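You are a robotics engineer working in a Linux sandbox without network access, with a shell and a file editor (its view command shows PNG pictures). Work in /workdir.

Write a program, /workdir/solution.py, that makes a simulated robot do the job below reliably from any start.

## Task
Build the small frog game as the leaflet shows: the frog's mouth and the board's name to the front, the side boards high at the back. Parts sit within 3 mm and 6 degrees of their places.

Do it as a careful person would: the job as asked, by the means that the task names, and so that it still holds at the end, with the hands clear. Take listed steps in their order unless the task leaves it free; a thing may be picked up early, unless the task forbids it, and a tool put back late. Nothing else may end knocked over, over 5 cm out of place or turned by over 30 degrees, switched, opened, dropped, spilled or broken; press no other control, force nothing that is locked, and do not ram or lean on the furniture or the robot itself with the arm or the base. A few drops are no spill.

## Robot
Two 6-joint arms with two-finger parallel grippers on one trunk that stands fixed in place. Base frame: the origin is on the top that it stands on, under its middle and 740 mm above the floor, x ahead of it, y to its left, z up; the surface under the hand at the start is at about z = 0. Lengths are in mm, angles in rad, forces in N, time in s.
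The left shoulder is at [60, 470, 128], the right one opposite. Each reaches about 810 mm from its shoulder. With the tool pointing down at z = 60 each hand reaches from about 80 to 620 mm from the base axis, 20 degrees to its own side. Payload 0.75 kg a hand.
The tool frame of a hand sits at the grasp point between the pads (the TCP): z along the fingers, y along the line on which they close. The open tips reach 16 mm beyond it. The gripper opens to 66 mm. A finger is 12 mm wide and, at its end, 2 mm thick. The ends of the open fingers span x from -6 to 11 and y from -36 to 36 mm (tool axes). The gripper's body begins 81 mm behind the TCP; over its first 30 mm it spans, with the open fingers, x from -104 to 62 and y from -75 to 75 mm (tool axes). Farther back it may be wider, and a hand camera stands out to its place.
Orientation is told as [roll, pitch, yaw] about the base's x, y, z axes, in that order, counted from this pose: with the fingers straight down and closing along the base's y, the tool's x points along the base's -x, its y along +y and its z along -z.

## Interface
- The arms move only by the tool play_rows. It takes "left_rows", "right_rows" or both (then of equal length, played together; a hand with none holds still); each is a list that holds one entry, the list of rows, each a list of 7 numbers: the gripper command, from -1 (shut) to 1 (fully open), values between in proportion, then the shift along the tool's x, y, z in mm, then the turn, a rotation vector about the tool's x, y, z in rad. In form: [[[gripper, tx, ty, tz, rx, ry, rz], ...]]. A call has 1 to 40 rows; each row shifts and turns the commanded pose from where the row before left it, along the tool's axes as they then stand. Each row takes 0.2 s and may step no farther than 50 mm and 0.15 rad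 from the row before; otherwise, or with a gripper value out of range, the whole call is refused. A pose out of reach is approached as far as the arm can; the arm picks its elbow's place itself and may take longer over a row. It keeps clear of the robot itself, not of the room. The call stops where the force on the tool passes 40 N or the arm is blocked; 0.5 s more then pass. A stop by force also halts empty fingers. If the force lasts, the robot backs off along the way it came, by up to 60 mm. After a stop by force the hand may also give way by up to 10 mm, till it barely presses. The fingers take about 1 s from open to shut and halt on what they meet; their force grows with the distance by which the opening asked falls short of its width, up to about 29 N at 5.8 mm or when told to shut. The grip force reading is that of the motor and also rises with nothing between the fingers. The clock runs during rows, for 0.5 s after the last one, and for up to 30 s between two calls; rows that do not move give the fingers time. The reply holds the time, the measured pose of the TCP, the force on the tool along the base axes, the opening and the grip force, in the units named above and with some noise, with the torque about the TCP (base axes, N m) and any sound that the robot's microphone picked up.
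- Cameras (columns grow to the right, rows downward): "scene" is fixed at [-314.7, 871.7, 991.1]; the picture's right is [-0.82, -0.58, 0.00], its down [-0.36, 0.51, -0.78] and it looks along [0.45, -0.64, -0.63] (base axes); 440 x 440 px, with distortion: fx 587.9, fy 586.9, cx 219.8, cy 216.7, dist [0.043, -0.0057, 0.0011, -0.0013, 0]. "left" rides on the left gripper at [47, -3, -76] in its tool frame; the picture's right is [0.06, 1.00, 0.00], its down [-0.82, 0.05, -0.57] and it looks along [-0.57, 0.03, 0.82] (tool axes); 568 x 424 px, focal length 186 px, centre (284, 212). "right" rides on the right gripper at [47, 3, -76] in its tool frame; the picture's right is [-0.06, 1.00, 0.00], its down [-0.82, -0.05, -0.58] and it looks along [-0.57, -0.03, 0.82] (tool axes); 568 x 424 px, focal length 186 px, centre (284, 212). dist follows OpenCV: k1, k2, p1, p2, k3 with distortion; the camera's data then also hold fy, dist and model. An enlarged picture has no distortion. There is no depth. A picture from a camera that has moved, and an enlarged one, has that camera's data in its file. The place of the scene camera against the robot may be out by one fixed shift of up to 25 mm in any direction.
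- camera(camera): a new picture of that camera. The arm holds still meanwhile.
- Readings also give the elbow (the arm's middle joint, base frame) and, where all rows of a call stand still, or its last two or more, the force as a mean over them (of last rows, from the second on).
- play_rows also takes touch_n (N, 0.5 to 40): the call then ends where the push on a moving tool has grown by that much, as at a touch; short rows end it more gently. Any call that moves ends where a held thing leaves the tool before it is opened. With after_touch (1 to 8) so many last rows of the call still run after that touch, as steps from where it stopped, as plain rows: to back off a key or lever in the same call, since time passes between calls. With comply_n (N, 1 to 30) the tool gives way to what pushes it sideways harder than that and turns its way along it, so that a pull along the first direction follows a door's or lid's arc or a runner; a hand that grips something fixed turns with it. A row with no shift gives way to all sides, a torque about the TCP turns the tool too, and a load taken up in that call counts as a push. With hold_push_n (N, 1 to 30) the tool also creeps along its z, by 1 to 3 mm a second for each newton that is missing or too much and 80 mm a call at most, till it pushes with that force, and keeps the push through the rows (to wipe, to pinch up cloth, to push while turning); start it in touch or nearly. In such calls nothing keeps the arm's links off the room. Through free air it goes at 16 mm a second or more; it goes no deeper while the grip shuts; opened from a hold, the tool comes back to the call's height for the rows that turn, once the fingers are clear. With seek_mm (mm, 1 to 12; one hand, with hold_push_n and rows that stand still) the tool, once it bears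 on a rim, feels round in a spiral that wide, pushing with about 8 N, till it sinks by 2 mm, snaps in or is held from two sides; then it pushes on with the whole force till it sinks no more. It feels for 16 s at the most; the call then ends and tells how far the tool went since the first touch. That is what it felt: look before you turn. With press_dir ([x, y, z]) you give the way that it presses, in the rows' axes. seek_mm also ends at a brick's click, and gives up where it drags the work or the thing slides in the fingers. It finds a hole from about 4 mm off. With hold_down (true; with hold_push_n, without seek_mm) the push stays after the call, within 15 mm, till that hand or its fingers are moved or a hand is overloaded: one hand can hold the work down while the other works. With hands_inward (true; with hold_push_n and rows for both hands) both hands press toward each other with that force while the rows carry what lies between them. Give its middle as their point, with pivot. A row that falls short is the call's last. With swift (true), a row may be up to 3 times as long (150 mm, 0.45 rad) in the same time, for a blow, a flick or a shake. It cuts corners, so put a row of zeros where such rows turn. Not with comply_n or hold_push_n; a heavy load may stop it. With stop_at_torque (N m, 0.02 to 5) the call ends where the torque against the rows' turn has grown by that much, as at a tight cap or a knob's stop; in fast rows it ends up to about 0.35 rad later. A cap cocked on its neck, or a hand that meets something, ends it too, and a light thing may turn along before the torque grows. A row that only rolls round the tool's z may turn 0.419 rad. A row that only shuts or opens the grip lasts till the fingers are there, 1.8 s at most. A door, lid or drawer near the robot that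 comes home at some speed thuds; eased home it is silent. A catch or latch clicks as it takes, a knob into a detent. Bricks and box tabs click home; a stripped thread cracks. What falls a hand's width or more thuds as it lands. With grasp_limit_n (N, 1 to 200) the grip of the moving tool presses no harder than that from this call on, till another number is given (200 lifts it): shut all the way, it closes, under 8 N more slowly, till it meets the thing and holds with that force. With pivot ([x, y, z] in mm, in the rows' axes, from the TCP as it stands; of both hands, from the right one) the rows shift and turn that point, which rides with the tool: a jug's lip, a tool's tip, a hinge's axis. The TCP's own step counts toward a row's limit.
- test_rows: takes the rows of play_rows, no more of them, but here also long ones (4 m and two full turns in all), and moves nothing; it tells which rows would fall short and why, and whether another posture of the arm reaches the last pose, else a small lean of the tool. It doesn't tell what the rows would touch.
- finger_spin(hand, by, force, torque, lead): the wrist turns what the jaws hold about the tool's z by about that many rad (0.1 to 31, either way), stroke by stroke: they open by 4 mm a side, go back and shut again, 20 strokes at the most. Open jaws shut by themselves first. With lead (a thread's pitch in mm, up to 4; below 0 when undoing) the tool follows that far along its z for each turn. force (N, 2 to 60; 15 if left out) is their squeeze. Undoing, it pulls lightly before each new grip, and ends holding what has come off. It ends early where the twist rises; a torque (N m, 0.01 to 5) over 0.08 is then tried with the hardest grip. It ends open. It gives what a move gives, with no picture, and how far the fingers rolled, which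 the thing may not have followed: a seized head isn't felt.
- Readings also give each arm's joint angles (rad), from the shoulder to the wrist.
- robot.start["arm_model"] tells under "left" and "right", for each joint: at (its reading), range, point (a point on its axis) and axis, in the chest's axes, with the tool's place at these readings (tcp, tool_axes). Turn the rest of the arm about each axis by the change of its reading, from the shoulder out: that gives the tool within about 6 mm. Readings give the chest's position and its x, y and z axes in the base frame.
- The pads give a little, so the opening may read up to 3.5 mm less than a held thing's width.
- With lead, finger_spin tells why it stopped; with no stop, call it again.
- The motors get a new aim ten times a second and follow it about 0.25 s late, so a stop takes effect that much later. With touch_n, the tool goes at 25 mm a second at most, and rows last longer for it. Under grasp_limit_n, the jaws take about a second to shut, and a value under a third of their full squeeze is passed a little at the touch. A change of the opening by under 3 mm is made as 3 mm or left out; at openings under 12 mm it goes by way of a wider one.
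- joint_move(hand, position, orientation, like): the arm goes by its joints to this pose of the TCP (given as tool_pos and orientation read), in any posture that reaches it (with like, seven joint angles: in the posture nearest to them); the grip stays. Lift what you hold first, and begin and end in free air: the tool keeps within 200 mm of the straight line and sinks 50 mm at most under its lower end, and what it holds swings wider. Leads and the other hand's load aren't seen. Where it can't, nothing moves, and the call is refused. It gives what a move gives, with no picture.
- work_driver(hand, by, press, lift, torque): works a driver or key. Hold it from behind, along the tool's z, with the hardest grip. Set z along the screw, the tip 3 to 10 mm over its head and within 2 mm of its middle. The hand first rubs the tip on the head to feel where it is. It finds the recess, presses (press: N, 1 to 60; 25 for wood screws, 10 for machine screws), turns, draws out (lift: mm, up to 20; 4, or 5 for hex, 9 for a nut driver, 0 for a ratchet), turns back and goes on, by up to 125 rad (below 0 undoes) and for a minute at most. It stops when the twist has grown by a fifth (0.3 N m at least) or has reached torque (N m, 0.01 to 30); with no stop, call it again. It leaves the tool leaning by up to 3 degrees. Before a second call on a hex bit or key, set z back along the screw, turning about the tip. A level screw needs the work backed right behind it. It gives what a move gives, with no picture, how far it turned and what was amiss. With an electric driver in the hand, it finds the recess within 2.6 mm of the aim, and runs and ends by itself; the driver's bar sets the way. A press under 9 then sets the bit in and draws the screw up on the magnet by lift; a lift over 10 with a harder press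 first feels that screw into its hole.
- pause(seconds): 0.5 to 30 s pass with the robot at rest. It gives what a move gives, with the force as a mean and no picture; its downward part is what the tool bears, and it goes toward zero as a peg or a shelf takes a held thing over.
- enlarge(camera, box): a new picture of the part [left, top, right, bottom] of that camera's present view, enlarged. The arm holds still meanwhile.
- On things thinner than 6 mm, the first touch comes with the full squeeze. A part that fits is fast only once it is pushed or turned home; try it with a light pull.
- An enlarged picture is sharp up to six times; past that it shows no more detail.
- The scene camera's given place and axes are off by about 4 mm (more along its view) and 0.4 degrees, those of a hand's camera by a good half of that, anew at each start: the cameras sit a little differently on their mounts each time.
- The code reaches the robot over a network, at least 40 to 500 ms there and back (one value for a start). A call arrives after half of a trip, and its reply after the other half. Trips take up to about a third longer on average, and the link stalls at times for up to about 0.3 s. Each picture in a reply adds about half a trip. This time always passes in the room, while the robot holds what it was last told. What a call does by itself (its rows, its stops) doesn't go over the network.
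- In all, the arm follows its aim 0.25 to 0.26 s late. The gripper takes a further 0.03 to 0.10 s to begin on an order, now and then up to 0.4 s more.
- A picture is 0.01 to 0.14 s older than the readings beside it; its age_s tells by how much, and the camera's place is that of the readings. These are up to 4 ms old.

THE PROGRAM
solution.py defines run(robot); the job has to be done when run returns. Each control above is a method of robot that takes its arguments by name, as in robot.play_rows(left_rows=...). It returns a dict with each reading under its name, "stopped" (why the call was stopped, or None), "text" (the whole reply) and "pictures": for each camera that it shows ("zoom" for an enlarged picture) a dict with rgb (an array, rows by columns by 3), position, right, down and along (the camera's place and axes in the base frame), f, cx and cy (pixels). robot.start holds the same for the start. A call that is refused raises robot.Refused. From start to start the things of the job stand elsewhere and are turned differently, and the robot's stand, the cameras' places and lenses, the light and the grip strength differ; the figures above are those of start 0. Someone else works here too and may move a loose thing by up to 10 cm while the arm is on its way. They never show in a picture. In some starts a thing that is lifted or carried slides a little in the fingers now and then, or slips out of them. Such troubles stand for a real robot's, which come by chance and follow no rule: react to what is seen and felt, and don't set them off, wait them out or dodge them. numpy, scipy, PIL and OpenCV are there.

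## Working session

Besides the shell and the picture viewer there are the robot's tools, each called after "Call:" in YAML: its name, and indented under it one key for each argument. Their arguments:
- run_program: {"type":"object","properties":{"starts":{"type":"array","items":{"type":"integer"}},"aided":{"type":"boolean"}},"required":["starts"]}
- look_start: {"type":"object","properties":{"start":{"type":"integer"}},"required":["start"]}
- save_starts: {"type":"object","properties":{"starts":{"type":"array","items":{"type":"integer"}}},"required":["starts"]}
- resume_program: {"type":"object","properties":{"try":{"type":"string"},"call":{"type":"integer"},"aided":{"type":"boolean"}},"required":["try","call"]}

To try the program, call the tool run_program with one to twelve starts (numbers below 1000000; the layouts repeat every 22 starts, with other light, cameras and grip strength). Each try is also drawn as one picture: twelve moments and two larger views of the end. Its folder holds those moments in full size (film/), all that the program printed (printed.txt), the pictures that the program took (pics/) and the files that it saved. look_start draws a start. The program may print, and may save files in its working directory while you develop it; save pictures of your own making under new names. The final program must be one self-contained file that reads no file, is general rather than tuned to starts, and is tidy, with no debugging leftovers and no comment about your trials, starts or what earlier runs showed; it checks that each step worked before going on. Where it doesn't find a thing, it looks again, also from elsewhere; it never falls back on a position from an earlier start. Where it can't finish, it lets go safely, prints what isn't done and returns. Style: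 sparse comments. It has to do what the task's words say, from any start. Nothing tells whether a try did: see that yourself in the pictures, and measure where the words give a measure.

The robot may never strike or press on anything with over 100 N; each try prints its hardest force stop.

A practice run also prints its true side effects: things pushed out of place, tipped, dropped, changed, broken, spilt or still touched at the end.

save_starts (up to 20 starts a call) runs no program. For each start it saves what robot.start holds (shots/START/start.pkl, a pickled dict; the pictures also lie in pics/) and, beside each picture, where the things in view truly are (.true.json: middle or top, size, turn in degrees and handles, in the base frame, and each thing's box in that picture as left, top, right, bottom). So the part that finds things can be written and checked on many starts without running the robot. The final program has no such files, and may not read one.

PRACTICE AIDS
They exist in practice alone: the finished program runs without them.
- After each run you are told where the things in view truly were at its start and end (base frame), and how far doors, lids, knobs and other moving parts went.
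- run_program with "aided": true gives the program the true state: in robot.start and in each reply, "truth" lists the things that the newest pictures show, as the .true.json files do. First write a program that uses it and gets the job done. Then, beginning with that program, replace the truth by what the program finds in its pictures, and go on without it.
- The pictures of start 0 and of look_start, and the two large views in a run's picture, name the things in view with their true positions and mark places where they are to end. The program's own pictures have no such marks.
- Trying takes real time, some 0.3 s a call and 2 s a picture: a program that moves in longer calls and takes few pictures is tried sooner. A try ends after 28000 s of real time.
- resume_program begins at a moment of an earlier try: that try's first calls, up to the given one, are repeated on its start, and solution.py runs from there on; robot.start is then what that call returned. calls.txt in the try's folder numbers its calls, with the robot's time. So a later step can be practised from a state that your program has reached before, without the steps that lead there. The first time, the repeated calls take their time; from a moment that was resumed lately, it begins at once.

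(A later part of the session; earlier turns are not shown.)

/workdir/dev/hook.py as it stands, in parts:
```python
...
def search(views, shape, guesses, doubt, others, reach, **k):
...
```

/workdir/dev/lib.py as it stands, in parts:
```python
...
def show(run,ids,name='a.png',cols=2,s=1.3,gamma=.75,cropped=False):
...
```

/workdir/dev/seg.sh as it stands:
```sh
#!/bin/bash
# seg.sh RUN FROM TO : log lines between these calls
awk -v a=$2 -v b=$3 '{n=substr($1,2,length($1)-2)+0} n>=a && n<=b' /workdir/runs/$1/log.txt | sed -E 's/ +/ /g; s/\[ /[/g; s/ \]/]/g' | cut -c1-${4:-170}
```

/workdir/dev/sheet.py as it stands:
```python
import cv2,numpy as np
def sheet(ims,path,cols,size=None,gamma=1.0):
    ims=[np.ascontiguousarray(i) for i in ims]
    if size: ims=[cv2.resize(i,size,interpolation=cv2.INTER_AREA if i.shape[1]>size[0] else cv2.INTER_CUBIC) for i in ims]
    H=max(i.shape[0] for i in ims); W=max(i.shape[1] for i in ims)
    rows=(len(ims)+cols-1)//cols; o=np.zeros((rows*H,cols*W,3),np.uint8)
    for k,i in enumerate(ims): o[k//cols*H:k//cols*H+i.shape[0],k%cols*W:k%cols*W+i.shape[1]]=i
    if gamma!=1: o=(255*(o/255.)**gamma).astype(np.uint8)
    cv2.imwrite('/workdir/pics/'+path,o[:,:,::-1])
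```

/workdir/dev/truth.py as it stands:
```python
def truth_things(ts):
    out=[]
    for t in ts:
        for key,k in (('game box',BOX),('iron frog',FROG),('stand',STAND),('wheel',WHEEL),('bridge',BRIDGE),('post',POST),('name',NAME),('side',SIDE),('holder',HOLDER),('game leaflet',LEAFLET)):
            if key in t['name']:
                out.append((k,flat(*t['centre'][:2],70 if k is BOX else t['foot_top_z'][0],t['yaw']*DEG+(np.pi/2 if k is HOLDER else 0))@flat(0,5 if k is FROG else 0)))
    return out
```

```bash
cd /workdir && cat dev/x_creep.py; cat runs/029_start0/printed.txt | head -60; cat runs/029_start0/log.txt | head -40
```

```text
def main(W):
    arm = W.arms[1]; R = SPY
    W.unseen = [(LOW_THINGS, np.eye(4)), (FAR_THINGS, np.eye(4))]; W.things = []
    for a in W.arms: W.rest(a)
    def rd(reply):
        return pose(Rotation.from_euler("xyz", reply["right_orientation"]).as_matrix() @ DOWN, reply["right_tool_pos"])
    def report(tag):
        a = arm.read.copy(); qa = arm.q; t0 = SPY.last['time']
        lead = (joints(arm.shoulder, arm.command) - qa) * 1e3
        arm.look([200, 150, 300, 225]); b = arm.read.copy()
        r = R.pause(seconds=0.5); c = rd(r)
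        r = R.pause(seconds=3); d = rd(r); arm.take(r)
        say(tag, 'pic', (b - a)[:3, 3], 'p.5', (c - a)[:3, 3], 'p3', (d - a)[:3, 3], 'lead', lead, 'dq pic', (joints(arm.shoulder, b) - qa) * 1e3, 'dq p3', (arm.q - qa) * 1e3)
    for p in ((260, -66, 230), (400, -250, 230)):
        T = pose(turn(EY * -0.25) @ DOWN, p)
        W.travel(arm, T); report('travel')
        arm.settle(T, 1); report('settle')
        for k in range(1, 4):
            arm.follow(line(shifted(T, -10 * (k - 1) * EZ), shifted(T, -10 * k * EZ), 3), free=False); report('down')
        for d in ((4, 0, 0), (0, 4, 0), (-4, 0, 0), (0, -4, 0)):
            arm.follow(line(arm.T, shifted(arm.T, d), 6)); report(str(d))
calls 74 pics 18 real 63 cpu 2
[1]  travel left [289.8 470.  270. ] off [-4.5  3.1 -5.1] [-0.1  0.4  0.4]
[2]  travel right [ 289.8 -470.   270. ] off [-3.1 -0.2 -0.2] [ 0.   0.2 -0.2]
[3]  travel right [260. -66. 230.] off [ 4.9 -1.7  4.6] [ 1.1  0.6 -0.6]
[6] travel pic [-0.   0.  -0.3] p.5 [0.5 0.5 0.1] p3 [0.5 1.  0.5] lead [  0.9  -4.1   2.9  -5.1 -25.1  10.2] dq pic [-0.2 -0.1  1.   0.7 -1.  -0.5] dq p3 [ 0.3  2.5 -5.  -1.2  0.1  0.7]
[7]   settle 0.5/1.0
[10] settle pic [-0.   0.  -0.4] p.5 [0.2 0.1 0.5] p3 [0.5 0.1 1.6] lead [ -8.5 -32.1   8.7  -3.7 -29.8   8.1] dq pic [-0.3 -0.8  2.4  0.9 -2.6  0.2] dq p3 [-0.9 -2.3 -1.7 -0.2 -1.2  0.1]
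[14] down pic [-0.1  0.1 -0. ] p.5 [-0.1  0.  -0.1] p3 [-0.5 -0.2  0. ] lead [  2.7 -27.6  20.1  -1.2 -23.2   9.5] dq pic [-0.   0.7 -1.   0.8  1.  -0.3] dq p3 [ 0.9 -1.3  1.9 -0.1 -0.3  1. ]
[18] down pic [-0.  -0.3 -0.3] p.5 [ 0.1 -0.1 -0.3] p3 [ 0.1 -0.5 -1.2] lead [ -3.7  -6.4  20.6  -4.4 -20.6  15.6] dq pic [-0.8 -0.7  1.6  1.4 -0.4 -0.5] dq p3 [-0.4  1.2  2.1 -0.4  0.6 -0.6]
[22] down pic [ 0.2 -0.  -0.2] p.5 [ 0.  -0.1  0. ] p3 [-0.2 -0.4  0.1] lead [ -3.3 -32.   24.2   0.1 -26.    8.9] dq pic [-1.1  0.3  0.2  1.7 -0.6 -0.9] dq p3 [ 0.1 -1.6  2.  -0.  -0.3  0.2]
[26] (4, 0, 0) pic [ 0.2  0.  -0.4] p.5 [ 0.5  0.4 -0.4] p3 [ 0.7  0.6 -0.1] lead [ -6.9  -5.6   1.4  -1.4 -18.6   3.3] dq pic [-1.   0.1  1.1  1.5 -1.7 -1.6] dq p3 [-1.8  1.8 -2.5  1.8 -1.3 -2.1]
[30] (0, 4, 0) pic [-0.2 -0.1 -0.1] p.5 [-0.1  0.3  0.1] p3 [0.1 0.8 0.5] lead [  4.2  -9.2   5.8  -0.6 -25.5  10.3] dq pic [-0.4 -0.9  1.5  2.  -1.2 -1.8] dq p3 [ 0.1  1.4 -3.8  0.7  0.4 -0.5]
[34] (-4, 0, 0) pic [-0.1  0.2  0.8] p.5 [0.1 0.7 2.1] p3 [-0.1  0.4  2.2] lead [  3.3 -36.9  22.   -2.4 -29.1  10.8] dq pic [-0.2 -2.5  1.1  1.3 -2.6 -1.3] dq p3 [ 0.2 -6.4  2.6  0.6 -6.7 -0.8]
[38] (0, -4, 0) pic [ 0.6  0.  -0.4] p.5 [ 0.4 -0.1 -0.4] p3 [ 0.5 -0.6 -0.2] lead [-10.4 -34.2  24.6  -0.7 -28.    0.8] dq pic [-2.  -0.8  2.4  1.9 -4.4 -1.8] dq p3 [-2.  -3.2  5.3  1.1 -5.1 -0.6]
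[39]  travel right [ 400. -250.  230.] off [-2.2  0.  -4.1] [-0.3 -0.3  0.5]
[42] travel pic [-0.5  0.2  0. ] p.5 [-0.2  0.   0. ] p3 [-0.6 -1.9  0.4] lead [ -6.7 -32.8  33.3  -2.7 -33.7  -1.8] dq pic [-0.1 -1.6  1.8  2.4 -1.2 -1.4] dq p3 [ -0.3 -10.   12.3  -5.7  -9.4  -2.7]
[43]   settle 0.7/1.0
[46] settle pic [ 0.3  0.2 -0.3] p.5 [-0.1  0.1 -0.3] p3 [-0.3  0.3 -1.2] lead [  1.1  -2.6  16.9   1.1 -20.3   0.3] dq pic [-0.8  0.6  0.3  1.5 -1.8 -1.4] dq p3 [ 0.3  0.7  2.8  1.5 -2.2 -1.4]
[50] down pic [-0.2 -0.1 -0.2] p.5 [ 0.  -0.2 -0.3] p3 [-0.2 -0.6 -0.9] lead [ -9.3  -5.4  19.7   0.6 -23.3  10.3] dq pic [-0.2 -1.2  2.   0.5 -1.8  0.1] dq p3 [-0.2 -0.1  2.9 -1.4 -0.5  2.5]
[54] down pic [-0.  -0.1 -0.4] p.5 [-0.1 -0.1 -0.4] p3 [-0.5 -0.1 -1.3] lead [ -3.9  -9.2  25.4  -1.6 -28.    5.5] dq pic [-1.  -0.1  1.4  1.8 -1.3 -1.8] dq p3 [ 0.8  0.7  3.2 -0.6 -0.9  1.6]
[58] down pic [-0.1  0.   0. ] p.5 [ 0.  -0.1 -0.3] p3 [-0.2 -0.5 -1.1] lead [ -6.2  -2.1  17.5  -4.1 -21.3   8.9] dq pic [-0.1 -0.5  0.4  0.5 -0.4 -0.4] dq p3 [-0.5  0.7  2.5 -0.4 -0.5  0.1]
[62] (4, 0, 0) pic [ 0.2  0.  -0.2] p.5 [0.2 0.  0. ] p3 [0.5 0.  0.2] lead [ -7.1  -3.3   5.7  -1.  -21.7   1.2] dq pic [-0.8  1.2 -1.2  1.2  0.8 -0.7] dq p3 [-0.7  1.3 -2.3 -0.   1.   0.1]
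[66] (0, 4, 0) pic [ 0.1 -0.2  0.1] p.5 [0.1 0.2 0.1] p3 [0.3 0.4 0.4] lead [  6.   -3.    1.5  -7.3 -20.6  11.3] dq pic [-0.8 -0.4  0.2  0.4 -0.3  0.5] dq p3 [ 1.3  0.7 -1.9 -2.   0.3  4.7]
[70] (-4, 0, 0) pic [-0.1 -0.3  0. ] p.5 [-0.3 -0.1  0.3] p3 [-0.7 -0.4  0.1] lead [  5.1 -26.6  23.7  -6.7 -23.3   8.5] dq pic [-1.2 -0.9  0.8  1.5 -0.  -2.4] dq p3 [ 0.3 -2.6  2.9 -0.1 -0.2  0.3]
[74] (0, -4, 0) pic [-0.1 -0.3 -0.6] p.5 [ 0.  -0.2 -0.1] p3 [-0.4 -0.6 -0.3] lead [ -5.  -24.3  19.6   0.1 -20.1   0.6] dq pic [-1.9 -0.1  1.7  2.9 -1.  -3.3] dq p3 [-1.3 -1.1  2.   1.5  0.4 -1.6]
[74] END [('frog game box', [247.0, 73.0, 44.0], -83.0, 0), ('grooved corner post', [391.0, -274.0, 35.0], 93.0, 0), ('grooved corner post', [294.0, -349.0, 35.0], -101.0, 0), ('grooved corner post', [347.0, -326.0, 35.0], 46.0, 0), ('grooved corner post', [49.0, -306.0, 35.0], -89.0, 0), ('green name board', [311.0, 398.0, 60.0], 20.0, 0), ('red side board', [328.0, 353.0, 40.0], 20.0, 0), ('red side board', [344.0, 308.0, 40.0], 20.0, 0), ('green iron frog', [303.0, -185.0, 30.0], -58.0, 0), ('black mill stand', [467.0, -374.0, 22.0], 150.0, 0), ('brass paddle wheel', [477.0, -235.0, 15.0], -145.0, 0), ('black iron bridge', [170.0, -218.0, 19.0], 119.0, 0), ('black iron bridge', [165.0, -360.0, 19.0], 20.0, 0), ('wooden board holder', [328.0, 353.0, 10.0], -70.0, 0), ('frog game leaflet', [591.0, 104.0, 133.0], -85.0, 0)]
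[74] left [0. 0. 0. 0. 0. 0. 0. 0. 0. 0. 0. 0. 0. 0. 0. 0. 0. 0. 0. 0. 0. 0. 0. 0. 0.] [[-11.3 -20.9  42.9   0.  -33.3 -18.3]
 [  4.9  11.5   5.2   2.    2.    3.9]]
[74] right [0. 0. 0. 0. 0. 0. 0. 0. 0. 0. 0. 0. 0. 0. 0. 0. 0. 0. 0. 0. 0. 0. 0. 0. 0.] [[  0.1 -12.7  13.5  -3.3 -21.8   5. ]
 [  5.3  13.2   7.9   2.1   2.    4.3]]
```

```bash
cd /workdir && for r in runs/027_start*; do echo "== $r"; grep -E "inspected paddle" $r/log.txt | sed -E 's/ inspected paddle wheel turned//; s/\(\[[^]]*\],//' | tr '\n' ';' | cut -c1-600; echo; grep END $r/log.txt | grep -oE "'brass paddle wheel'[^)]*\)"; done
```

```text
== runs/027_start0
[188]  0.3 [ -83.0, 1)];

'brass paddle wheel', [183.0, 67.0, 103.0], -83.0, 1)
== runs/027_start1
[119]  -4.1 [ 91.0, 1)];[484]  3.3 [ 91.0, 4)];

'brass paddle wheel', [259.0, 8.0, 103.0], 91.0, 4)
== runs/027_start14
[328]  -9.2 [ -92.0, 9)];[340]  -5.0 [ -92.0, 4)];[747]  -7.8 [ -92.0, 7)];[759]  -8.7 [ -93.0, 9)];[771]  -8.6 [ -93.0, 9)];[783]  -9.5 [ -92.0, 9)];[795]  -7.7 [ -93.0, 7)];[808]  -8.5 [ -92.0, 5)];

'brass paddle wheel', [381.0, 59.0, 103.0], -92.0, 5)
== runs/027_start15
[150]  -8.7 [ -93.0, 9)];[161]  -2.1 [ -93.0, 3)];

'brass paddle wheel', [280.0, -33.0, 103.0], -93.0, 6)
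== runs/027_start16
[144]  8.1 [ 175.0, 9)];[157]  8.3 [ 175.0, 9)];[169]  8.1 [ 175.0, 9)];[180]  -8.4 [ 175.0, 9)];[498]  -9.1 [ 175.0, 9)];[511]  8.1 [ 175.0, 9)];[523]  -8.2 [ 175.0, 9)];[535]  -2.5 [ 175.0, 2)];

'brass paddle wheel', [298.0, 17.0, 103.0], 175.0, 2)
== runs/027_start17
[219]  8.9 [ 8.0, 9)];[231]  -8.7 [ 8.0, 9)];[242]  -9.6 [ 8.0, 9)];[253]  -9.5 [ 8.0, 9)];[798]  -8.8 [ 8.0, 9)];[809]  -9.1 [ 8.0, 9)];[820]  -9.5 [ 8.0, 9)];[831]  -9.1 [ 8.0, 9)];

'brass paddle wheel', [320.0, 92.0, 103.0], 8.0, 9)
== runs/027_start19
[339]  -9.2 [ -177.0, 9)];[351]  -8.2 [ -177.0, 9)];[364]  -4.3 [ -177.0, 5)];[762]  -6.9 [ -177.0, 8)];[775]  -9.6 [ -177.0, 9)];[786]  -8.9 [ -177.0, 4)];[798]  3.4 [ -177.0, 9)];

'brass paddle wheel', [228.0, -11.0, 103.0], -177.0, 9)
== runs/027_start2
[161]  9.7 [ -91.0, 9)];[173]  2.2 [ -91.0, 3)];[527]  5.5 [ -91.0, 6)];[538]  -8.5 [ -91.0, 9)];[549]  -8.4 [ -91.0, 9)];[560]  -6.8 [ -91.0, 8)];[571]  -8.3 [ -91.0, 9)];[582]  -6.9 [ -91.0, 7)];

'brass paddle wheel', [282.0, 49.0, 103.0], -91.0, 7)
== runs/027_start3
[170]  8.2 [ 95.0, 9)];[183]  9.1 [ 95.0, 9)];[195]  -2.2 [ 95.0, 3)];[575]  5.8 [ 95.0, 7)];[587]  5.6 [ 95.0, 5)];[598]  9.2 [ 95.0, 9)];[609]  0.6 [ 95.0, 3)];

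'brass paddle wheel', [207.0, 40.0, 103.0], 95.0, 3)
== runs/027_start4
[179]  9.3 [ 4.0, 9)];[194]  8.5 [ 4.0, 9)];[207]  8.5 [ 4.0, 9)];[220]  9.0 [ 4.0, 9)];

'brass paddle wheel', [270.0, 95.0, 103.0], 4.0, 9)
== runs/027_start5
[150]  -9.8 [ 89.0, 9)];[161]  -9.8 [ 89.0, 9)];[172]  -8.1 [ 89.0, 7)];[183]  -9.9 [ 89.0, 9)];

'brass paddle wheel', [237.0, -12.0, 103.0], 89.0, 9)
== runs/027_start8
[199]  -8.0 [ -92.0, 9)];[212]  1.6 [ -93.0, 7)];[555]  -9.5 [ -92.0, 9)];[567]  1.9 [ -93.0, 5)];

'brass paddle wheel', [293.0, 25.0, 103.0], -93.0, 5)
```

```bash
cd /workdir && dev/seg.sh 027_start14 165 330 200 | grep -vE "settle|travel" | head -120
```

```text
[171] grip right 0 -> 24.8
[175] #53 sight_box box share 0.99 n 157 moved [-0.3 0.2 0.6] [-0.3 -0.1 0.] | vs truth [3.9 -4.1 0.6] [-0.3 -0.1 0.5]
[176] #54 sight_held paddle wheel share 0.37 n 179 moved [-2.5 -2.6 -2.4] [-0.4 5.7 -1.5] | vs truth [4.3 2.4 9.3] [-0.9 6.2 -1.7]
[176] #55 sight_held paddle wheel share 0.37 n 180 moved [-2.5 -2.6 7.5] [-0.5 5.6 -1.5] | vs truth [4.3 2.3 9.1] [-0.9 6.1 -1.7]
[178] #56 sight_box box share 0.98 n 149 moved [-0.2 -0. 0.2] [-0.3 -0.2 0.] | vs truth [3.9 -4.4 0.2] [-0.3 -0.2 0.5]
[179] #57 sight_held paddle wheel share 0.35 n 181 moved [-3.7 -2.9 -1.7] [-0.5 9.6 -1.2] | vs truth [3.3 2.5 10.2] [-0.5 9.6 -0.8]
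[179] #58 sight_held paddle wheel share 0.37 n 187 moved [-4.4 -3.5 3.7] [-0.9 7.2 -2.6] | vs truth [2.6 1.9 5.5] [-0.9 7.3 -2.2]
[184] lower -4 at [1.9 1.7 11.] [0.8 -1. -0.] F [-2.2 -6.6 28.] w 25.3
[185] circle -4 at [3.3 3.1 10.9] [1.2 -1. -0.4] F [-1.7 -4.1 16.1] w 25.3
[186] circle -4 at [1.9 2.1 10.6] [1.2 -1.3 -0.3] F [-0.4 -1.2 16.8] w 25.3
[187] circle -4 at [0.9 0.4 11.] [1.1 -1.5 -0.1] F [-2.7 -5.5 18.] w 25.3
[188] circle -4 at [-0.4 0.7 10.9] [1.3 -1.3 -0.1] F [-2.6 -6.4 18.] w 25.3
[189] circle -4 at [0.2 0.1 10.7] [1.2 -1.5 -0.] F [-2.9 -6.9 18.] w 25.3
[190] circle -4 at [0.9 0.5 10.9] [1.6 -1.5 -0.3] F [-3. -5.2 18.3] w 25.3
[191] circle -4 at [-1. -1.1 10.9] [1. -1.4 -0.2] F [-2.6 -7.9 19.] w 25.3
[191] BLOCKED
[192] TROUBLE the paddle wheel won't go in t 562
[194] grip left 62.1 -> 62.2
[195] PLAN paddle wheel right from [229.2 -2.8 80.6] to [229.1 -2.1 70.] tilt 2 cost 13.0 stop t 566
[197] #59 sight_box box share 0.99 n 99 moved [-0.1 0.3 -0.4] [-0.1 -0.1 0.] | vs truth [4. -4.1 -0.4] [-0.1 -0.1 0.5]
[198] #60 sight_held paddle wheel share 0.40 n 182 moved [-4.7 -3.3 -3.6] [-0.6 9.5 -1.3] | vs truth [-8.1 0.3 7.5] [0.2 8.3 -0.3]
[198] #61 sight_held paddle wheel share 0.44 n 121 moved [-8.1 -0.7 -3.3] [-1. 11.2 -0.2] | vs truth [-11.6 2.9 -2.2] [-0.1 10. 0.8]
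[200] #62 sight_box box share 0.98 n 95 moved [-0.2 -0.2 -0.1] [-0.1 0. 0.] | vs truth [3.9 -4.5 -0.1] [-0.1 0. 0.5]
[201] #63 sight_held paddle wheel share 0.35 n 190 moved [-1.9 -2.7 -2.1] [-0.4 2.9 0.] | vs truth [-6. 1. 10.6] [-0.8 3.3 0.]
[201] #64 sight_held paddle wheel share 0.44 n 138 moved [-8.1 -0.6 -3.5] [-0.8 10.6 -0.3] | vs truth [-12.1 2.9 -0.8] [-1.3 11. -0.3]
[206] lower -4 at [-3.1 -0.6 11.] [-0.6 0.9 -0.1] F [-1.2 -7.6 31.] w 25.3
[207] circle -4 at [-3.9 -1.9 11.2] [-1. 1.2 -0.4] F [2.5 2.6 14.] w 25.3
[208] circle -4 at [-2.2 -1. 11.2] [-1.2 1.3 -0.1] F [1.3 2.6 12.8] w 25.3
[209] circle -4 at [-1.6 -0.6 11.3] [-1.5 1.8 -0.3] F [0.3 2.9 15.] w 25.3
[210] circle -4 at [-0.2 -1.2 11.2] [-1.3 1.4 -0.1] F [-0.1 2.9 15.3] w 25.3
[211] circle -4 at [0.9 -1.9 11.1] [-1.6 1.7 -0.1] F [0. 2.6 16.7] w 25.3
[212] circle -4 at [0.8 -1.2 10.9] [-1.4 1.5 0.] F [1.2 3. 14.9] w 25.3
[213] circle -4 at [0.4 -0.6 10.9] [-1.4 1.5 -0.1] F [0.8 1.8 15.7] w 25.3
[213] BLOCKED
[214] TROUBLE the paddle wheel won't go in t 627
[216] grip left 66.0 -> 65.9
[217] PLAN paddle wheel right from [228.4 -1.5 80.8] to [251.3 -3.2 70.] tilt 2 cost 13.0 stop t 631
[219] #65 sight_box box share 0.94 n 153 moved [0.1 0.4 0.7] [-0.2 -0.3 0.1] | vs truth [4.1 -3.9 0.7] [-0.2 -0.3 0.5]
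[220] #66 sight_held paddle wheel share 0.41 n 190 moved [-1.7 -3. 1.3] [-0.4 4.6 -0.6] | vs truth [-2.5 -3.4 13.] [1.1 4.6 -0.5]
[220] #67 sight_held paddle wheel share 0.39 n 181 moved [-2.1 -1.9 4.6] [-0.5 1.3 -0.9] | vs truth [-3. -2.1 6.3] [1. 1.3 -0.8]
[221] #68 sight_box box share 0.96 n 153 moved [-0.1 0.2 0.6] [-0.1 -0.3 0.] | vs truth [3.9 -4. 0.6] [-0.1 -0.3 0.5]
[222] #69 sight_held paddle wheel share 0.40 n 189 moved [-1.8 -3.1 1.3] [-0.4 4.6 -0.6] | vs truth [-2.6 -3.8 13.1] [1.1 4.6 -0.5]
[222] #70 sight_held paddle wheel share 0.43 n 181 moved [-2.4 -2.1 4.3] [-1.1 1.5 -0.9] | vs truth [-3.3 -2.6 6.] [0.4 1.5 -0.9]
[227] lower -4 at [0.2 -1.3 10.4] [-1.1 -0.3 0.] F [-1.5 -5.4 28.4] w 25.3
[228] circle -4 at [0.1 -1.5 10.4] [-1.1 -0.2 -0.] F [1.6 1.7 12.6] w 25.3
[229] circle -4 at [0.4 -1.8 10.4] [-1.8 -0.3 -0.2] F [1.1 2.7 11.8] w 25.3
[230] circle -4 at [0.5 -0.9 10.5] [-2. -0.3 -0.2] F [0.6 1.2 10.7] w 25.3
[231] circle -4 at [0.3 0.9 10.5] [-1.4 -0.3 -0.2] F [0.5 0.6 14.1] w 25.3
[232] circle -4 at [0. 0.4 10.5] [-1.5 -0.3 -0.1] F [-0.5 1. 13.5] w 25.3
[233] circle -4 at [0.4 -2.1 10.4] [-1.9 -0.3 0.2] F [1.5 2.8 13.7] w 25.3
[234] circle -4 at [0. 0.4 10.5] [-1.9 -0.3 -0.2] F [0. 2.5 13.7] w 25.3
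[234] BLOCKED
[235] TROUBLE the paddle wheel won't go in t 686
[237] grip left 66.0 -> 65.9
[238] PLAN paddle wheel right from [251. -3.4 80.4] to [251.2 -3.2 70.] tilt 2 cost 13.0 stop t 690
[240] #71 sight_box box share 0.99 n 106 moved [-0.1 0.2 1.4] [-0.5 -0.3 -0.] | vs truth [3.9 -4. 1.4] [-0.5 -0.3 0.5]
[241] #72 sight_held paddle wheel share 0.45 n 147 moved [-4.3 -2.7 -0.6] [0.1 11.6 1.4] | vs truth [-0.9 5.6 10.1] [-1.2 11.5 1.1]
[241] #73 sight_held paddle wheel share 0.39 n 185 moved [1.1 -1.1 1.5] [0.4 -5.3 -1.4] | vs truth [4.5 7. 2.2] [-0.9 -5.4 -1.5]
[243] #74 sight_box box share 0.99 n 106 moved [-0. 0.3 1.2] [-0.6 -0.3 0.1] | vs truth [3.9 -3.9 1.2] [-0.6 -0.3 0.5]
[244] #75 sight_held paddle wheel share 0.40 n 161 moved [-3.8 -2.6 -1.] [0.3 10.7 1.] | vs truth [-0.4 6.4 10.1] [0.2 10.8 0.9]
[244] #76 sight_held paddle wheel share 0.43 n 176 moved [-2.2 -2.8 3.9] [-2.5 2.3 -3.4] | vs truth [1.3 6.1 5.] [-2.6 2.5 -3.5]
[249] lower -4 at [0.4 1.4 10.2] [1.2 -0. -0.] F [-1.7 -3.4 24.4] w 25.3
[250] circle -4 at [-0.1 2.8 10.3] [1.5 0.2 0.2] F [0. -2.2 13.7] w 25.3
[251] circle -4 at [0.1 1.6 10.2] [1.1 0.1 -0.] F [-3.4 -5.9 17.3] w 25.3
[252] circle -4 at [-0.7 2.1 10.] [1.7 0.2 0.2] F [-2.9 -3.6 16.7] w 25.3
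[253] circle -4 at [-1.5 1.8 9.8] [1.9 0.2 0.2] F [-1.6 -3. 17.1] w 25.3
[254] circle -4 at [-1.9 -0.5 9.9] [1.4 0.2 0.2] F [-1.7 -5.7 17.5] w 25.3
[255] circle -4 at [-1.8 -0.3 9.9] [2.1 0.2 0.4] F [-2.1 -4.1 16.9] w 25.3
[256] circle -4 at [-0.7 0.8 10.1] [1.9 0.2 0.2] F [-0.7 -3.3 16.8] w 25.3
[256] BLOCKED
[257] TROUBLE the paddle wheel won't go in t 751
[259] grip left 66.0 -> 65.9
[260] PLAN paddle wheel right from [251.4 -1.1 79.9] to [250.1 -26.2 70.] tilt 2 cost 13.0 stop t 755
[262] #77 sight_box box share 0.98 n 143 moved [0.2 0. -0.] [-0. 0. 0.1] | vs truth [4.1 -4.1 -0.] [-0. 0. 0.5]
[263] #78 sight_held paddle wheel share 0.41 n 182 moved [-1.9 -3.4 -0.9] [-1.3 2.7 -1.5] | vs truth [3.6 4. 10.] [-2.2 3.3 -1.8]
[263] #79 sight_held paddle wheel share 0.46 n 159 moved [-7.5 -0.5 -2.8] [-0.6 7.1 0.2] | vs truth [-2. 6.7 -1.8] [-1.5 7.7 -0.2]
[265] #80 sight_box box share 0.99 n 130 moved [0. 0.2 -0.2] [-0.1 0. 0.] | vs truth [4. -4. -0.2] [-0.1 0. 0.5]
[266] #81 sight_held paddle wheel share 0.48 n 110 moved [-18.4 0.5 2.6] [-0.2 45.6 -1.7] | vs truth [-12.8 8. 13.6] [-0.5 45.9 -1.3]
[266] #82 sight_held paddle wheel share 0.43 n 139 moved [-7. -0.3 -2.6] [-0.7 7.1 -0.2] | vs truth [-1.4 7.3 -1.7] [-0.8 7.3 0.3]
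[271] lower -4 at [0.2 2.5 10.2] [1.1 -0.5 0.] F [-4.8 -7.5 31.4] w 25.3
[272] circle -4 at [1.9 4.4 10.1] [1.2 -0.6 -0.1] F [-3.8 -4.6 18.1] w 25.3
[273] circle -4 at [1.8 1.8 10.1] [1.3 -0.4 -0.4] F [-4.7 -5.1 18.9] w 25.3
[274] circle -4 at [2.1 1. 10.] [1.4 -0.8 -0.1] F [-4.1 -5.6 20.6] w 25.3
[275] circle -4 at [2.5 -0.3 9.6] [1.7 -1. -0.1] F [-1.3 -6.1 21.1] w 25.3
[276] circle -4 at [2.9 1.2 9.5] [1.7 -1.3 -0.1] F [-1.6 -5. 22.5] w 25.3
[277] circle -4 at [1.9 -0.8 9.4] [1.8 -1.4 -0.4] F [-1.4 -6.5 21.2] w 25.3
[278] circle -4 at [2.3 -0.7 9.4] [1.6 -1.3 -0.7] F [-1. -4.2 22.6] w 25.3
[278] BLOCKED
[279] TROUBLE the paddle wheel won't go in t 810
[281] grip left 66.0 -> 65.9
[282] PLAN paddle wheel right from [255.7 -25.4 79.3] to [250.1 -26.2 70.] tilt 2 cost 13.0 stop t 813
[284] #83 sight_box box share 0.98 n 182 moved [0.4 -0.3 -0.2] [-0. 0. -0.] | vs truth [4.4 -4.4 -0.2] [-0. 0. 0.4]
[285] #84 sight_held paddle wheel share 0.50 n 172 moved [-2.7 -1.4 -2.2] [0.6 5.7 -1.] | vs truth [-5.7 -1. 8.1] [2.2 5. -1.]
[285] #85 sight_held paddle wheel share 0.46 n 172 moved [-3. -1.7 6.8] [-0.3 5.8 -0.9] | vs truth [-6. -1.3 7.1] [1.3 5.2 -0.9]
[287] #86 sight_box box share 0.99 n 196 moved [-0.2 0.2 -0.1] [-0. 0. 0.] | vs truth [4.1 -4.1 -0.1] [-0. 0. 0.5]
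[288] #87 sight_held paddle wheel share 0.40 n 182 moved [4. -0.5 0.9] [-0.6 -10.3 -2.] | vs truth [-0.8 -1.2 11.9] [-0.8 -9.9 -2.5]
[288] #88 sight_held paddle wheel share 0.44 n 179 moved [1.1 0.4 6.7] [-0.3 -6.1 -0.9] | vs truth [-3.6 -0.4 7.8] [-0.5 -5.6 -1.4]
[293] lower -4 at [2.8 -3.2 5.] [-0.9 -0.1 0.2] F [-1.4 -2.3 21.9] w 25.8
[294] circle -4 at [4.9 -4.2 2.3] [-1. -0.2 0.8] F [1.5 3.9 8.8] w 25.8
[296] grip right 42 -> 41.7
[297] PLAN paddle wheel left from [250.3 -25.9 70.] to [386.4 60.1 87.3] tilt 15 cost 1.9 t 845
[300] #89 sight_box box share 0.99 n 225 moved [-0.2 0.1 -0.] [-0. 0. -0.] | vs truth [4. -4.2 -0.] [-0. 0. 0.4]
[301] #90 sight_standing paddle wheel share 0.98 n 170 moved [0.1 -7.5 -0.6] [-0.3 -0.1 1.4] | vs truth [-4.2 -3.5 -0.6] [-0.3 -0.1 0.4]
[308] grip left 0 -> 25.2
[312] #91 sight_box box share 0.97 n 251 moved [0.6 -0.3 0.2] [-0.1 -0. 0.1] | vs truth [4.9 -4.5 0.2] [-0.1 -0. 0.5]
[313] #92 sight_held paddle wheel share 0.81 n 110 moved [2.4 -0.3 -1.1] [0.1 -0.1 -0.4] | vs truth [4.9 -3.3 -1.8] [0.5 -0.7 0.5]
[316] #93 sight_box box share 0.99 n 248 moved [-0.4 0. -0.1] [0. 0. 0.] | vs truth [4.2 -3.9 -0.1] [0. 0. 0.5]
[317] #94 sight_held paddle wheel share 0.90 n 110 moved [0.2 -0.1 0.2] [-0.1 -0.4 -0.3] | vs truth [4.7 -4. -0.7] [-0.2 -0.7 0.5]
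[321] lower 18 at [0.3 1.1 16.8] [-0.1 0.3 -0.3] F [0.2 -0.5 -0.5] w 25.2
[322] lower 6 at [0.6 0.7 7.4] [-0.3 0.2 -0.2] F [0. -0.6 0.5] w 25.2
[323] lower -4 at [0.7 0.2 -1.2] [-0.4 0.3 0.] F [0.8 -0.5 3.] w 25.2
[325] grip left 42 -> 42.1
[327] #95 sight_box box share 0.98 n 316 moved [-0.2 0.1 0.1] [0. -0. 0.] | vs truth [4.3 -3.9 0.1] [0. -0. 0.5]
[328] #96 inspect paddle wheel share 0.90 n 159 moved [-1. -2.5 -1.3] [-9.2 -0.5 0.3] | vs truth [4.6 -6.4 0.] [-9.2 -0.5 -0.1]
[328] inspected paddle wheel turned -9.2 [([382.0, 55.0, 103.0], -92.0, 9)]
[328] SQUARE paddle wheel
[330] #97 sight_box box share 0.98 n 177 moved [-0.1 0.1 -0.2] [-0. 0. -0.] | vs truth [4.4 -3.8 -0.2] [-0. 0. 0.5]
```

```bash
cd /workdir && dev/seg.sh 027_start14 150 176 200 | head -30; python - <<'P'
exec(open('dev/lib.py').read())
show('027_start14',[52,54,66,81],cols=2,s=1.3)
P
```

```text
[150] #49 sight_held mill stand share 0.90 n 161 moved [0.1 0.1 -0.1] [0.1 0.1 -0.] | vs truth [-4. 3.7 0.4] [-0.3 -0.1 0.6]
[154] settle 0.9/1.0
[155] lower 4.5 at [-0.1 1.3 4.6] [0.4 0.2 0.1] F [0.7 3.5 -0.5] w 5.6
[156] lower -4 at [-0.3 1.7 0.7] [0.7 0.5 0.1] F [-1. -2.4 2.1] w 5.7
[158] grip right 18 -> 17.6
[160] #50 sight_box box share 0.98 n 259 moved [-0. -0.2 -0.3] [-0. 0. -0.1] | vs truth [4. -4.5 -0.3] [-0. 0. 0.4]
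[161] #51 inspect mill stand share 0.93 n 315 moved [0.3 -0.4 -0.5] [0. -0.3 -0.] | vs truth [-3.9 3.9 -0.5] [0. -0.3 0.4]
[161] inspected mill stand turned 0.0 [([382.0, 56.0, 92.0], -93.0, 0)]
[161] PLAN paddle wheel right from [341.3 -346.3 -0.5] to [229. -2. 70.] tilt 0 cost 13.8 stop t 470
[163] travel right [342.6 -349.3 91.4] off [-0.9 2.3 -10.3] [-1.2 -0.3 0.2]
[164] #52 sight_standing paddle wheel share 0.84 n 227 moved [0.9 -0.3 -0.3] [-0.1 -0.1 -0.] | vs truth [0.3 -7.1 -0.8] [-0.3 -0.5 -0.3]
[167] settle 1.6/2.0
[170] settle 0.5/1.5
[171] grip right 0 -> 24.8
[174] travel right [226.7 -3.3 121.] off [-0.8 -2.4 11.2] [-0.5 -0.4 0.2]
[175] #53 sight_box box share 0.99 n 157 moved [-0.3 0.2 0.6] [-0.3 -0.1 0.] | vs truth [3.9 -4.1 0.6] [-0.3 -0.1 0.5]
[176] #54 sight_held paddle wheel share 0.37 n 179 moved [-2.5 -2.6 -2.4] [-0.4 5.7 -1.5] | vs truth [4.3 2.4 9.3] [-0.9 6.2 -1.7]
[176] #55 sight_held paddle wheel share 0.37 n 180 moved [-2.5 -2.6 7.5] [-0.5 5.6 -1.5] | vs truth [4.3 2.3 9.1] [-0.9 6.1 -1.7]
```

View /workdir/pics/a.png

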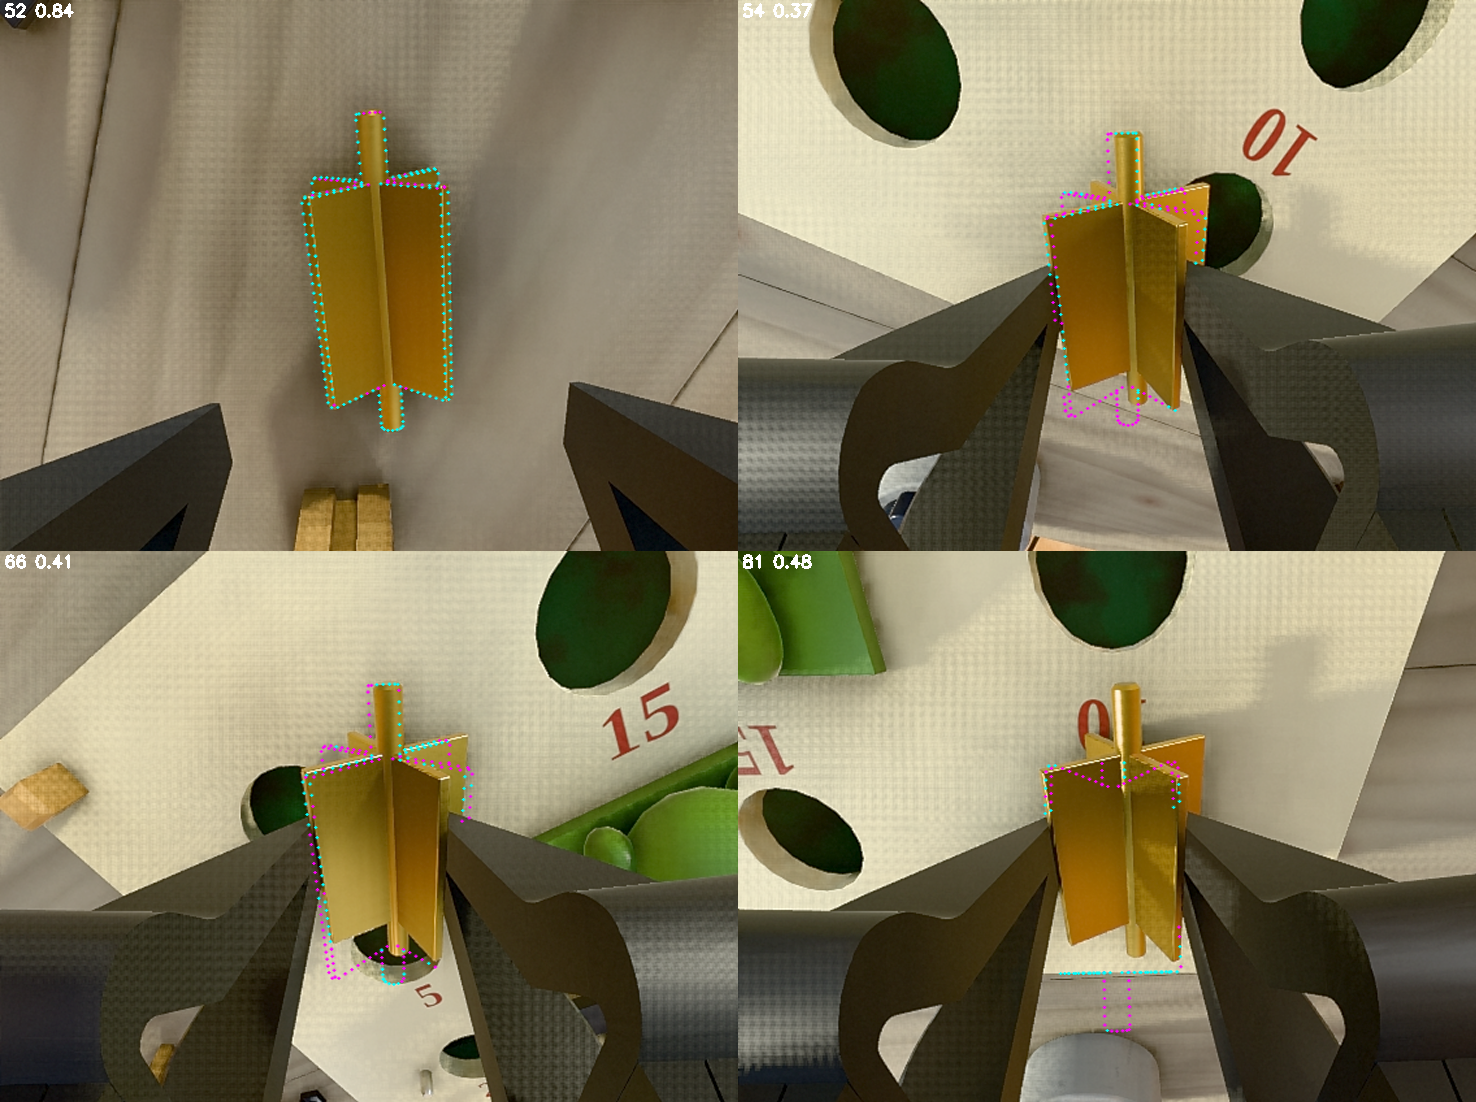

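```bash
cd /workdir && for r in runs/02[2-7]_start*; do grep -nE "STOP" $r/log.txt | while read l; do n=$(echo "$l" | cut -d: -f1); p=$(head -$n $r/log.txt | grep PLAN | tail -1 | cut -c1-75); g=$(head -$n $r/log.txt | grep -E "grip .* 0 ->" | tail -1| cut -c1-30); echo "$r | $p | $g | $(echo $l | sed -E 's/the held thing left.*stands//' | cut -c1-45) $(echo $l | grep -oE '\[[-0-9., ]*\] \[[-0-9., ]*\]')"; done; done
```

```text
runs/022_start14 | [910] PLAN name board left from [204.1  71.   70.2] to [203.2  69.1  70. ]  | [919]  grip left 0 -> 5.2 | 758:[921] STOP stopped in row 25 (left hand): [202.5, 46.3, 255.6] [282.0, -480.6, 274.5]
runs/022_start6 | [227] PLAN post right from [ 393.4 -242.5    0.1] to [435.2 -82.2  70. ] ti | [235]  grip right 0 -> 25.0 | 225:[236] STOP stopped in row 8 (right hand): [286.9, 472.5, 276.2] [396.1, -233.9, 101.9]
runs/024_start2 | [76] PLAN mill stand right from [ 338.  -425.    -0.5] to [283.9  48.8  70. | [83]  grip right 0 -> 5.8 | 104:[84] STOP stopped in row 11 (right hand): [290.7, 479.2, 274.2] [304.5, -423.3, 115.4]
runs/024_start2 | [343] PLAN paddle wheel right from [ 174.5 -363.7   -0.6] to [284.   48.8   | [238]  grip right 0 -> 5.8 | 367:[349] STOP stopped in row 4 (right hand): [290.4, 479.8, 278.2] [146.0, -329.7, 70.5]
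runs/024_start7 | [366] PLAN post right from [ 362.7 -234.4    0.3] to [ 237.6 -123.5   70. ] | [372]  grip right 0 -> 25.2 | 352:[374] STOP stopped in row 9 (right hand): [291.7, 469.4, 274.8] [267.5, -129.9, 189.0]
runs/027_start0 | [122] PLAN mill stand right from [ 475.5 -370.8   -1.8] to [184.2  66.8  70 | [130]  grip right 0 -> 5.5 | 146:[132] STOP stopped in row 5 (right hand): [298.7, 469.7, 274.1] [428.6, -332.1, 144.1]
runs/027_start19 | [45] PLAN frog right from [ 114.1 -150.4   -0.1] to [229.1  65.7  70. ] til | [54]  grip right 0 -> 33.0 | 82:[56] STOP stopped in row 15 (right hand):  [287.2, 468.1, 271.3] [118.7, -118.4, 247.4]
runs/027_start19 | [558] PLAN name board left from [391.9 368.9   7.3] to [221.9 172.2  70. ]  | [565]  grip left 0 -> 5.1 | 551:[567] STOP stopped in row 5 (left hand):  [406.3, 361.8, 246.3] [285.4, -473.6, 264.1]
runs/027_start2 | [218] PLAN post right from [ 297.6 -277.8    0.6] to [236.4   3.6  70. ] ti | [225]  grip right 0 -> 24.8 | 235:[226] STOP stopped in row 11 (right hand) [291.5, 480.6, 277.4] [293.5, -275.4, 124.0]
runs/027_start4 | [375] PLAN post right from [ 422.9 -178.2    0.3] to [424.7 -86.1  70. ] ti | [381]  grip right 0 -> 25.1 | 358:[383] STOP stopped in row 7 (right hand): [283.4, 477.6, 272.0] [423.4, -160.1, 210.5]
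```

```bash
cd /workdir && cat runs/02[47]_start*/log.txt | grep ADMIT | python -c "
import sys,re,collections,numpy as np
D=collections.defaultdict(list)
for l in sys.stdin:
    m=re.search(r'ADMIT (.*) share (\S+) n (\d+) fill (\S+).*vs truth \[([^]]*)\]',l)
    if m:
        d=np.linalg.norm([float(x) for x in m[5].split()]); D[m[1]].append((float(m[2]),int(m[3]),float(m[4]),d))
for k,v in D.items():
    v=np.array(v); ok=v[:,3]<20
    print(k,len(v),'share',np.percentile(v[ok,0],[0,5,20,50]).round(2),'fill',np.percentile(v[ok,2],[0,5,20,50]).round(2),'prod',np.percentile(v[ok,2]*v[ok,0],[0,5,20,50]).round(2),'n',np.percentile(v[ok,1],[0,5,50]),'false',v[~ok].round(2).tolist())
"; dev/seg.sh 027_start17 40 118 150 | grep -E "lead|ADMIT|TROUB" | grep -E "bridge|TROU" | head -30
```

```text
bridge 49 share [0.69 0.7  0.72 0.78] fill [0.49 0.69 0.77 0.85] prod [0.34 0.52 0.57 0.69] n [135.   148.35 231.  ] false [[0.71, 138.0, 0.63, 275.41]]
side board 48 share [0.8  0.8  0.83 0.86] fill [0.73 0.77 0.9  0.93] prod [0.59 0.71 0.77 0.8 ] n [161. 204. 205.] false []
name board 25 share [0.84 0.87 0.93 0.97] fill [0.65 0.67 0.72 0.81] prod [0.62 0.63 0.69 0.8 ] n [277. 297. 298.] false []
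paddle wheel 24 share [0.68 0.72 0.76 0.82] fill [0.77 0.91 0.96 0.99] prod [0.64 0.68 0.73 0.8 ] n [160.   167.15 205.5 ] false []
post 98 share [0.69 0.77 0.82 0.88] fill [0.48 0.58 0.85 0.94] prod [0.4  0.46 0.71 0.81] n [125.   135.55 258.  ] false []
frog 27 share [0.74 0.74 0.77 0.81] fill [0.72 0.75 0.77 0.81] prod [0.55 0.56 0.61 0.67] n [335. 336. 387.] false []
mill stand 27 share [0.7  0.73 0.75 0.82] fill [0.5  0.54 0.71 0.81] prod [0.37 0.39 0.56 0.64] n [341.  404.8 491. ] false []
[48] ADMIT bridge share 0.69 n 205 fill 0.49 [121.9 -212.3 0.5] | vs truth [-8.5 -4.2 0.5] [0.4 -0.1 0.5]
[64] lead bridge share 0.88 n 52 fill 0.06 [580.5 -152.4 -0.1] | vs truth [17.4 273.5 -0.1] [-0.4 -0. 12.4]
[66] lead bridge share 0.52 n 86 fill 0.15 [558. -140.8 -0.1] | vs truth [7.1 -279.8 -0.1] [-0.6 0.5 -75.8]
[70] lead bridge share 0.55 n 80 fill 0.35 [277.5 287.8 0.3] | vs truth [346.8 -389. 0.3] [0.2 -0.1 -31.9]
[74] lead bridge share 0.72 n 56 fill 0.39 [277.3 343.4 -0.2] | vs truth [395. -416.6 -0.2] [-0.2 0.1 -28.7]
[78] lead bridge share 0.60 n 166 fill 0.60 [507. -416. -0.] | vs truth [-5.1 -0.1 -0.] [-0. -0.1 -0.1]
[80] ADMIT bridge share 0.80 n 238 fill 0.93 [508.2 -415.6 -0.3] | vs truth [-6.1 -0.8 -0.3] [0.2 -0.2 -0.1]
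[84] lead bridge share 0.54 n 43 fill 0.61 [132.2 -217.8 -0.1] | vs truth [-18.4 -10.4 -0.1] [0. 0. 23.3]
[91] lead bridge share 0.54 n 44 fill 0.25 [29.2 -36.1 0.] | vs truth [190.4 -12. 0.] [0. -0. -67.1]
[103] lead bridge share 0.80 n 45 fill 0.17 [553.7 169.2 -0.] | vs truth [105.9 -568.9 -0.] [-0.1 0. -27.9]
[105] lead bridge share 0.69 n 241 fill 0.29 [119.9 -207.9 -0.2] | vs truth [-3.8 -4.6 -0.2] [-0. -0.1 0.6]
[117] TROUBLE not found: bridge t 466
```

```bash
cd /workdir && dev/seg.sh 027_start17 46 50 150; dev/seg.sh 027_start17 103 106 150; dev/seg.sh 027_start19 56 240 170 | grep -E "frog|TROUB" | cut -c1-200 | head -30
```

```text
[46] #20 tile right [333.9 -448.7 256.] []
[46] ADMIT post share 0.83 n 126 fill 0.64 [298.9 -451.4 0.6] | vs truth [2.8 -5.7 0.6] [-0.2 0.3 0.2]
[46] lead post share 0.87 n 95 fill 0.90 [232.6 -306.7 -0.] | vs truth [6.3 -3. -0.] [-0.1 -0.4 -13.7]
[46] ADMIT mill stand share 0.70 n 500 fill 0.53 [354.4 -367.1 -0.2] | vs truth [-5.6 1.2 -0.2] [0.4 -0.2 -0.2]
[47] travel right [242.7 -329.7 206.2] off [1.1 1.1 -1.2] [-0.1 0.2 0.2]
[48] #21 tile right [280.7 -382.3 270.] []
[48] ADMIT post share 0.84 n 274 fill 0.55 [231.9 -310.2 -0.4] | vs truth [3.3 -5. -0.4] [-0. -0.2 -1.2]
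[48] ADMIT bridge share 0.69 n 205 fill 0.49 [121.9 -212.3 0.5] | vs truth [-8.5 -4.2 0.5] [0.4 -0.1 0.5]
[49] travel right [144. -52.7 302.8] off [-2.9 -7. 5.8] [0.3 -1. -0.5]
[50] #22 tile right [163.4 -34.5 380.7] []
[103] #46 tile left [562.3 346.3 299.6] []
[103] lead bridge share 0.80 n 45 fill 0.17 [553.7 169.2 -0.] | vs truth [105.9 -568.9 -0.] [-0.1 0. -27.9]
[104] travel right [124.5 -297.5 232.6] off [3.5 -1.1 1.1] [-0. 0.4 0.6]
[105] #47 tile right [96.3 -314.8 316.7] []
[105] lead bridge share 0.69 n 241 fill 0.29 [119.9 -207.9 -0.2] | vs truth [-3.8 -4.6 -0.2] [-0. -0.1 0.6]
[106] travel right [564. -412.7 232.8] off [-1.1 4.5 9.8] [0.3 -0.6 0.1]
[56] TROUBLE stopped in row 15 (right hand): the held thing left the tool; the commanded pose is now the measured one t 186
[60] SCAN [126.5 -102.1 217.7] ['frog']
[64] lead frog share 0.95 n 121 fill 0.98 [-92. -143. -0.2] | vs truth [-2.3 -1.2 -0.2] [-0.1 -0. -0.4]
[69] lead frog share 0.90 n 184 fill 0.97 [-92.8 -144.1 -0.1] | vs truth [-1.1 -0.6 -0.1] [-0. -0.2 -0.2]
[98] lead frog share 0.66 n 61 fill 0.17 [548. 133.2 0.] | vs truth [-691.4 103.8 0.] [-0.3 0.1 143.7]
[104] lead frog share 0.60 n 141 fill 0.27 [533.7 146.9 0.] | vs truth [-686.6 84.5 0.] [0.1 0. 53.5]
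[106] lead frog share 0.77 n 56 fill 0.13 [533.5 -57.7 -0.] | vs truth [-578. 258. -0.] [0.1 0.2 -36.]
[106] lead frog share 0.54 n 94 fill 0.11 [521.1 -23.5 -0.] | vs truth [-585.6 222.4 -0.] [0.1 0. -126.4]
[112] lead frog share 0.61 n 71 fill 0.30 [550.6 168.4 0.1] | vs truth [-712.3 75.3 0.1] [-0.5 0.1 143.5]
[134] lead frog share 0.53 n 70 fill 0.11 [776.7 233.4 0.] | vs truth [-938.4 139.9 0.] [0.1 -0.1 -34.8]
[140] TROUBLE not found: frog t 364
[144] SCAN [229.6 53.7 70.] ['frog']
[170] lead frog share 0.55 n 115 fill 0.27 [547.3 137.7 -0.1] | vs truth [-693.2 99.5 -0.1] [-0. -0.1 -35.7]
[170] lead frog share 0.60 n 113 fill 0.25 [549. 159.6 -0.2] | vs truth [-706.3 81.9 -0.2] [0. 0.1 144.8]
[172] lead frog share 0.52 n 132 fill 0.09 [534.6 169.3 0.] | vs truth [-699.2 66. 0.] [0.1 0. 53.4]
[187] lead frog share 0.56 n 46 fill 0.08 [555.9 200.7 0.1] | vs truth [-733.9 50.7 0.1] [-0.1 0. 160.1]
[222] TROUBLE not found: frog t 550
[226] SCAN [229.6 53.7 70.] ['frog']
[230] lead frog share 0.68 n 110 fill 0.92 [-91.5 -143.8 -0.] | vs truth [-2.3 -0.2 -0.] [0. 0. 0.6]
[237] lead frog share 0.60 n 91 fill 0.62 [149.6 157.4 0.1] | vs truth [-366.4 -128. 0.1] [0.1 -0.1 60.6]
```

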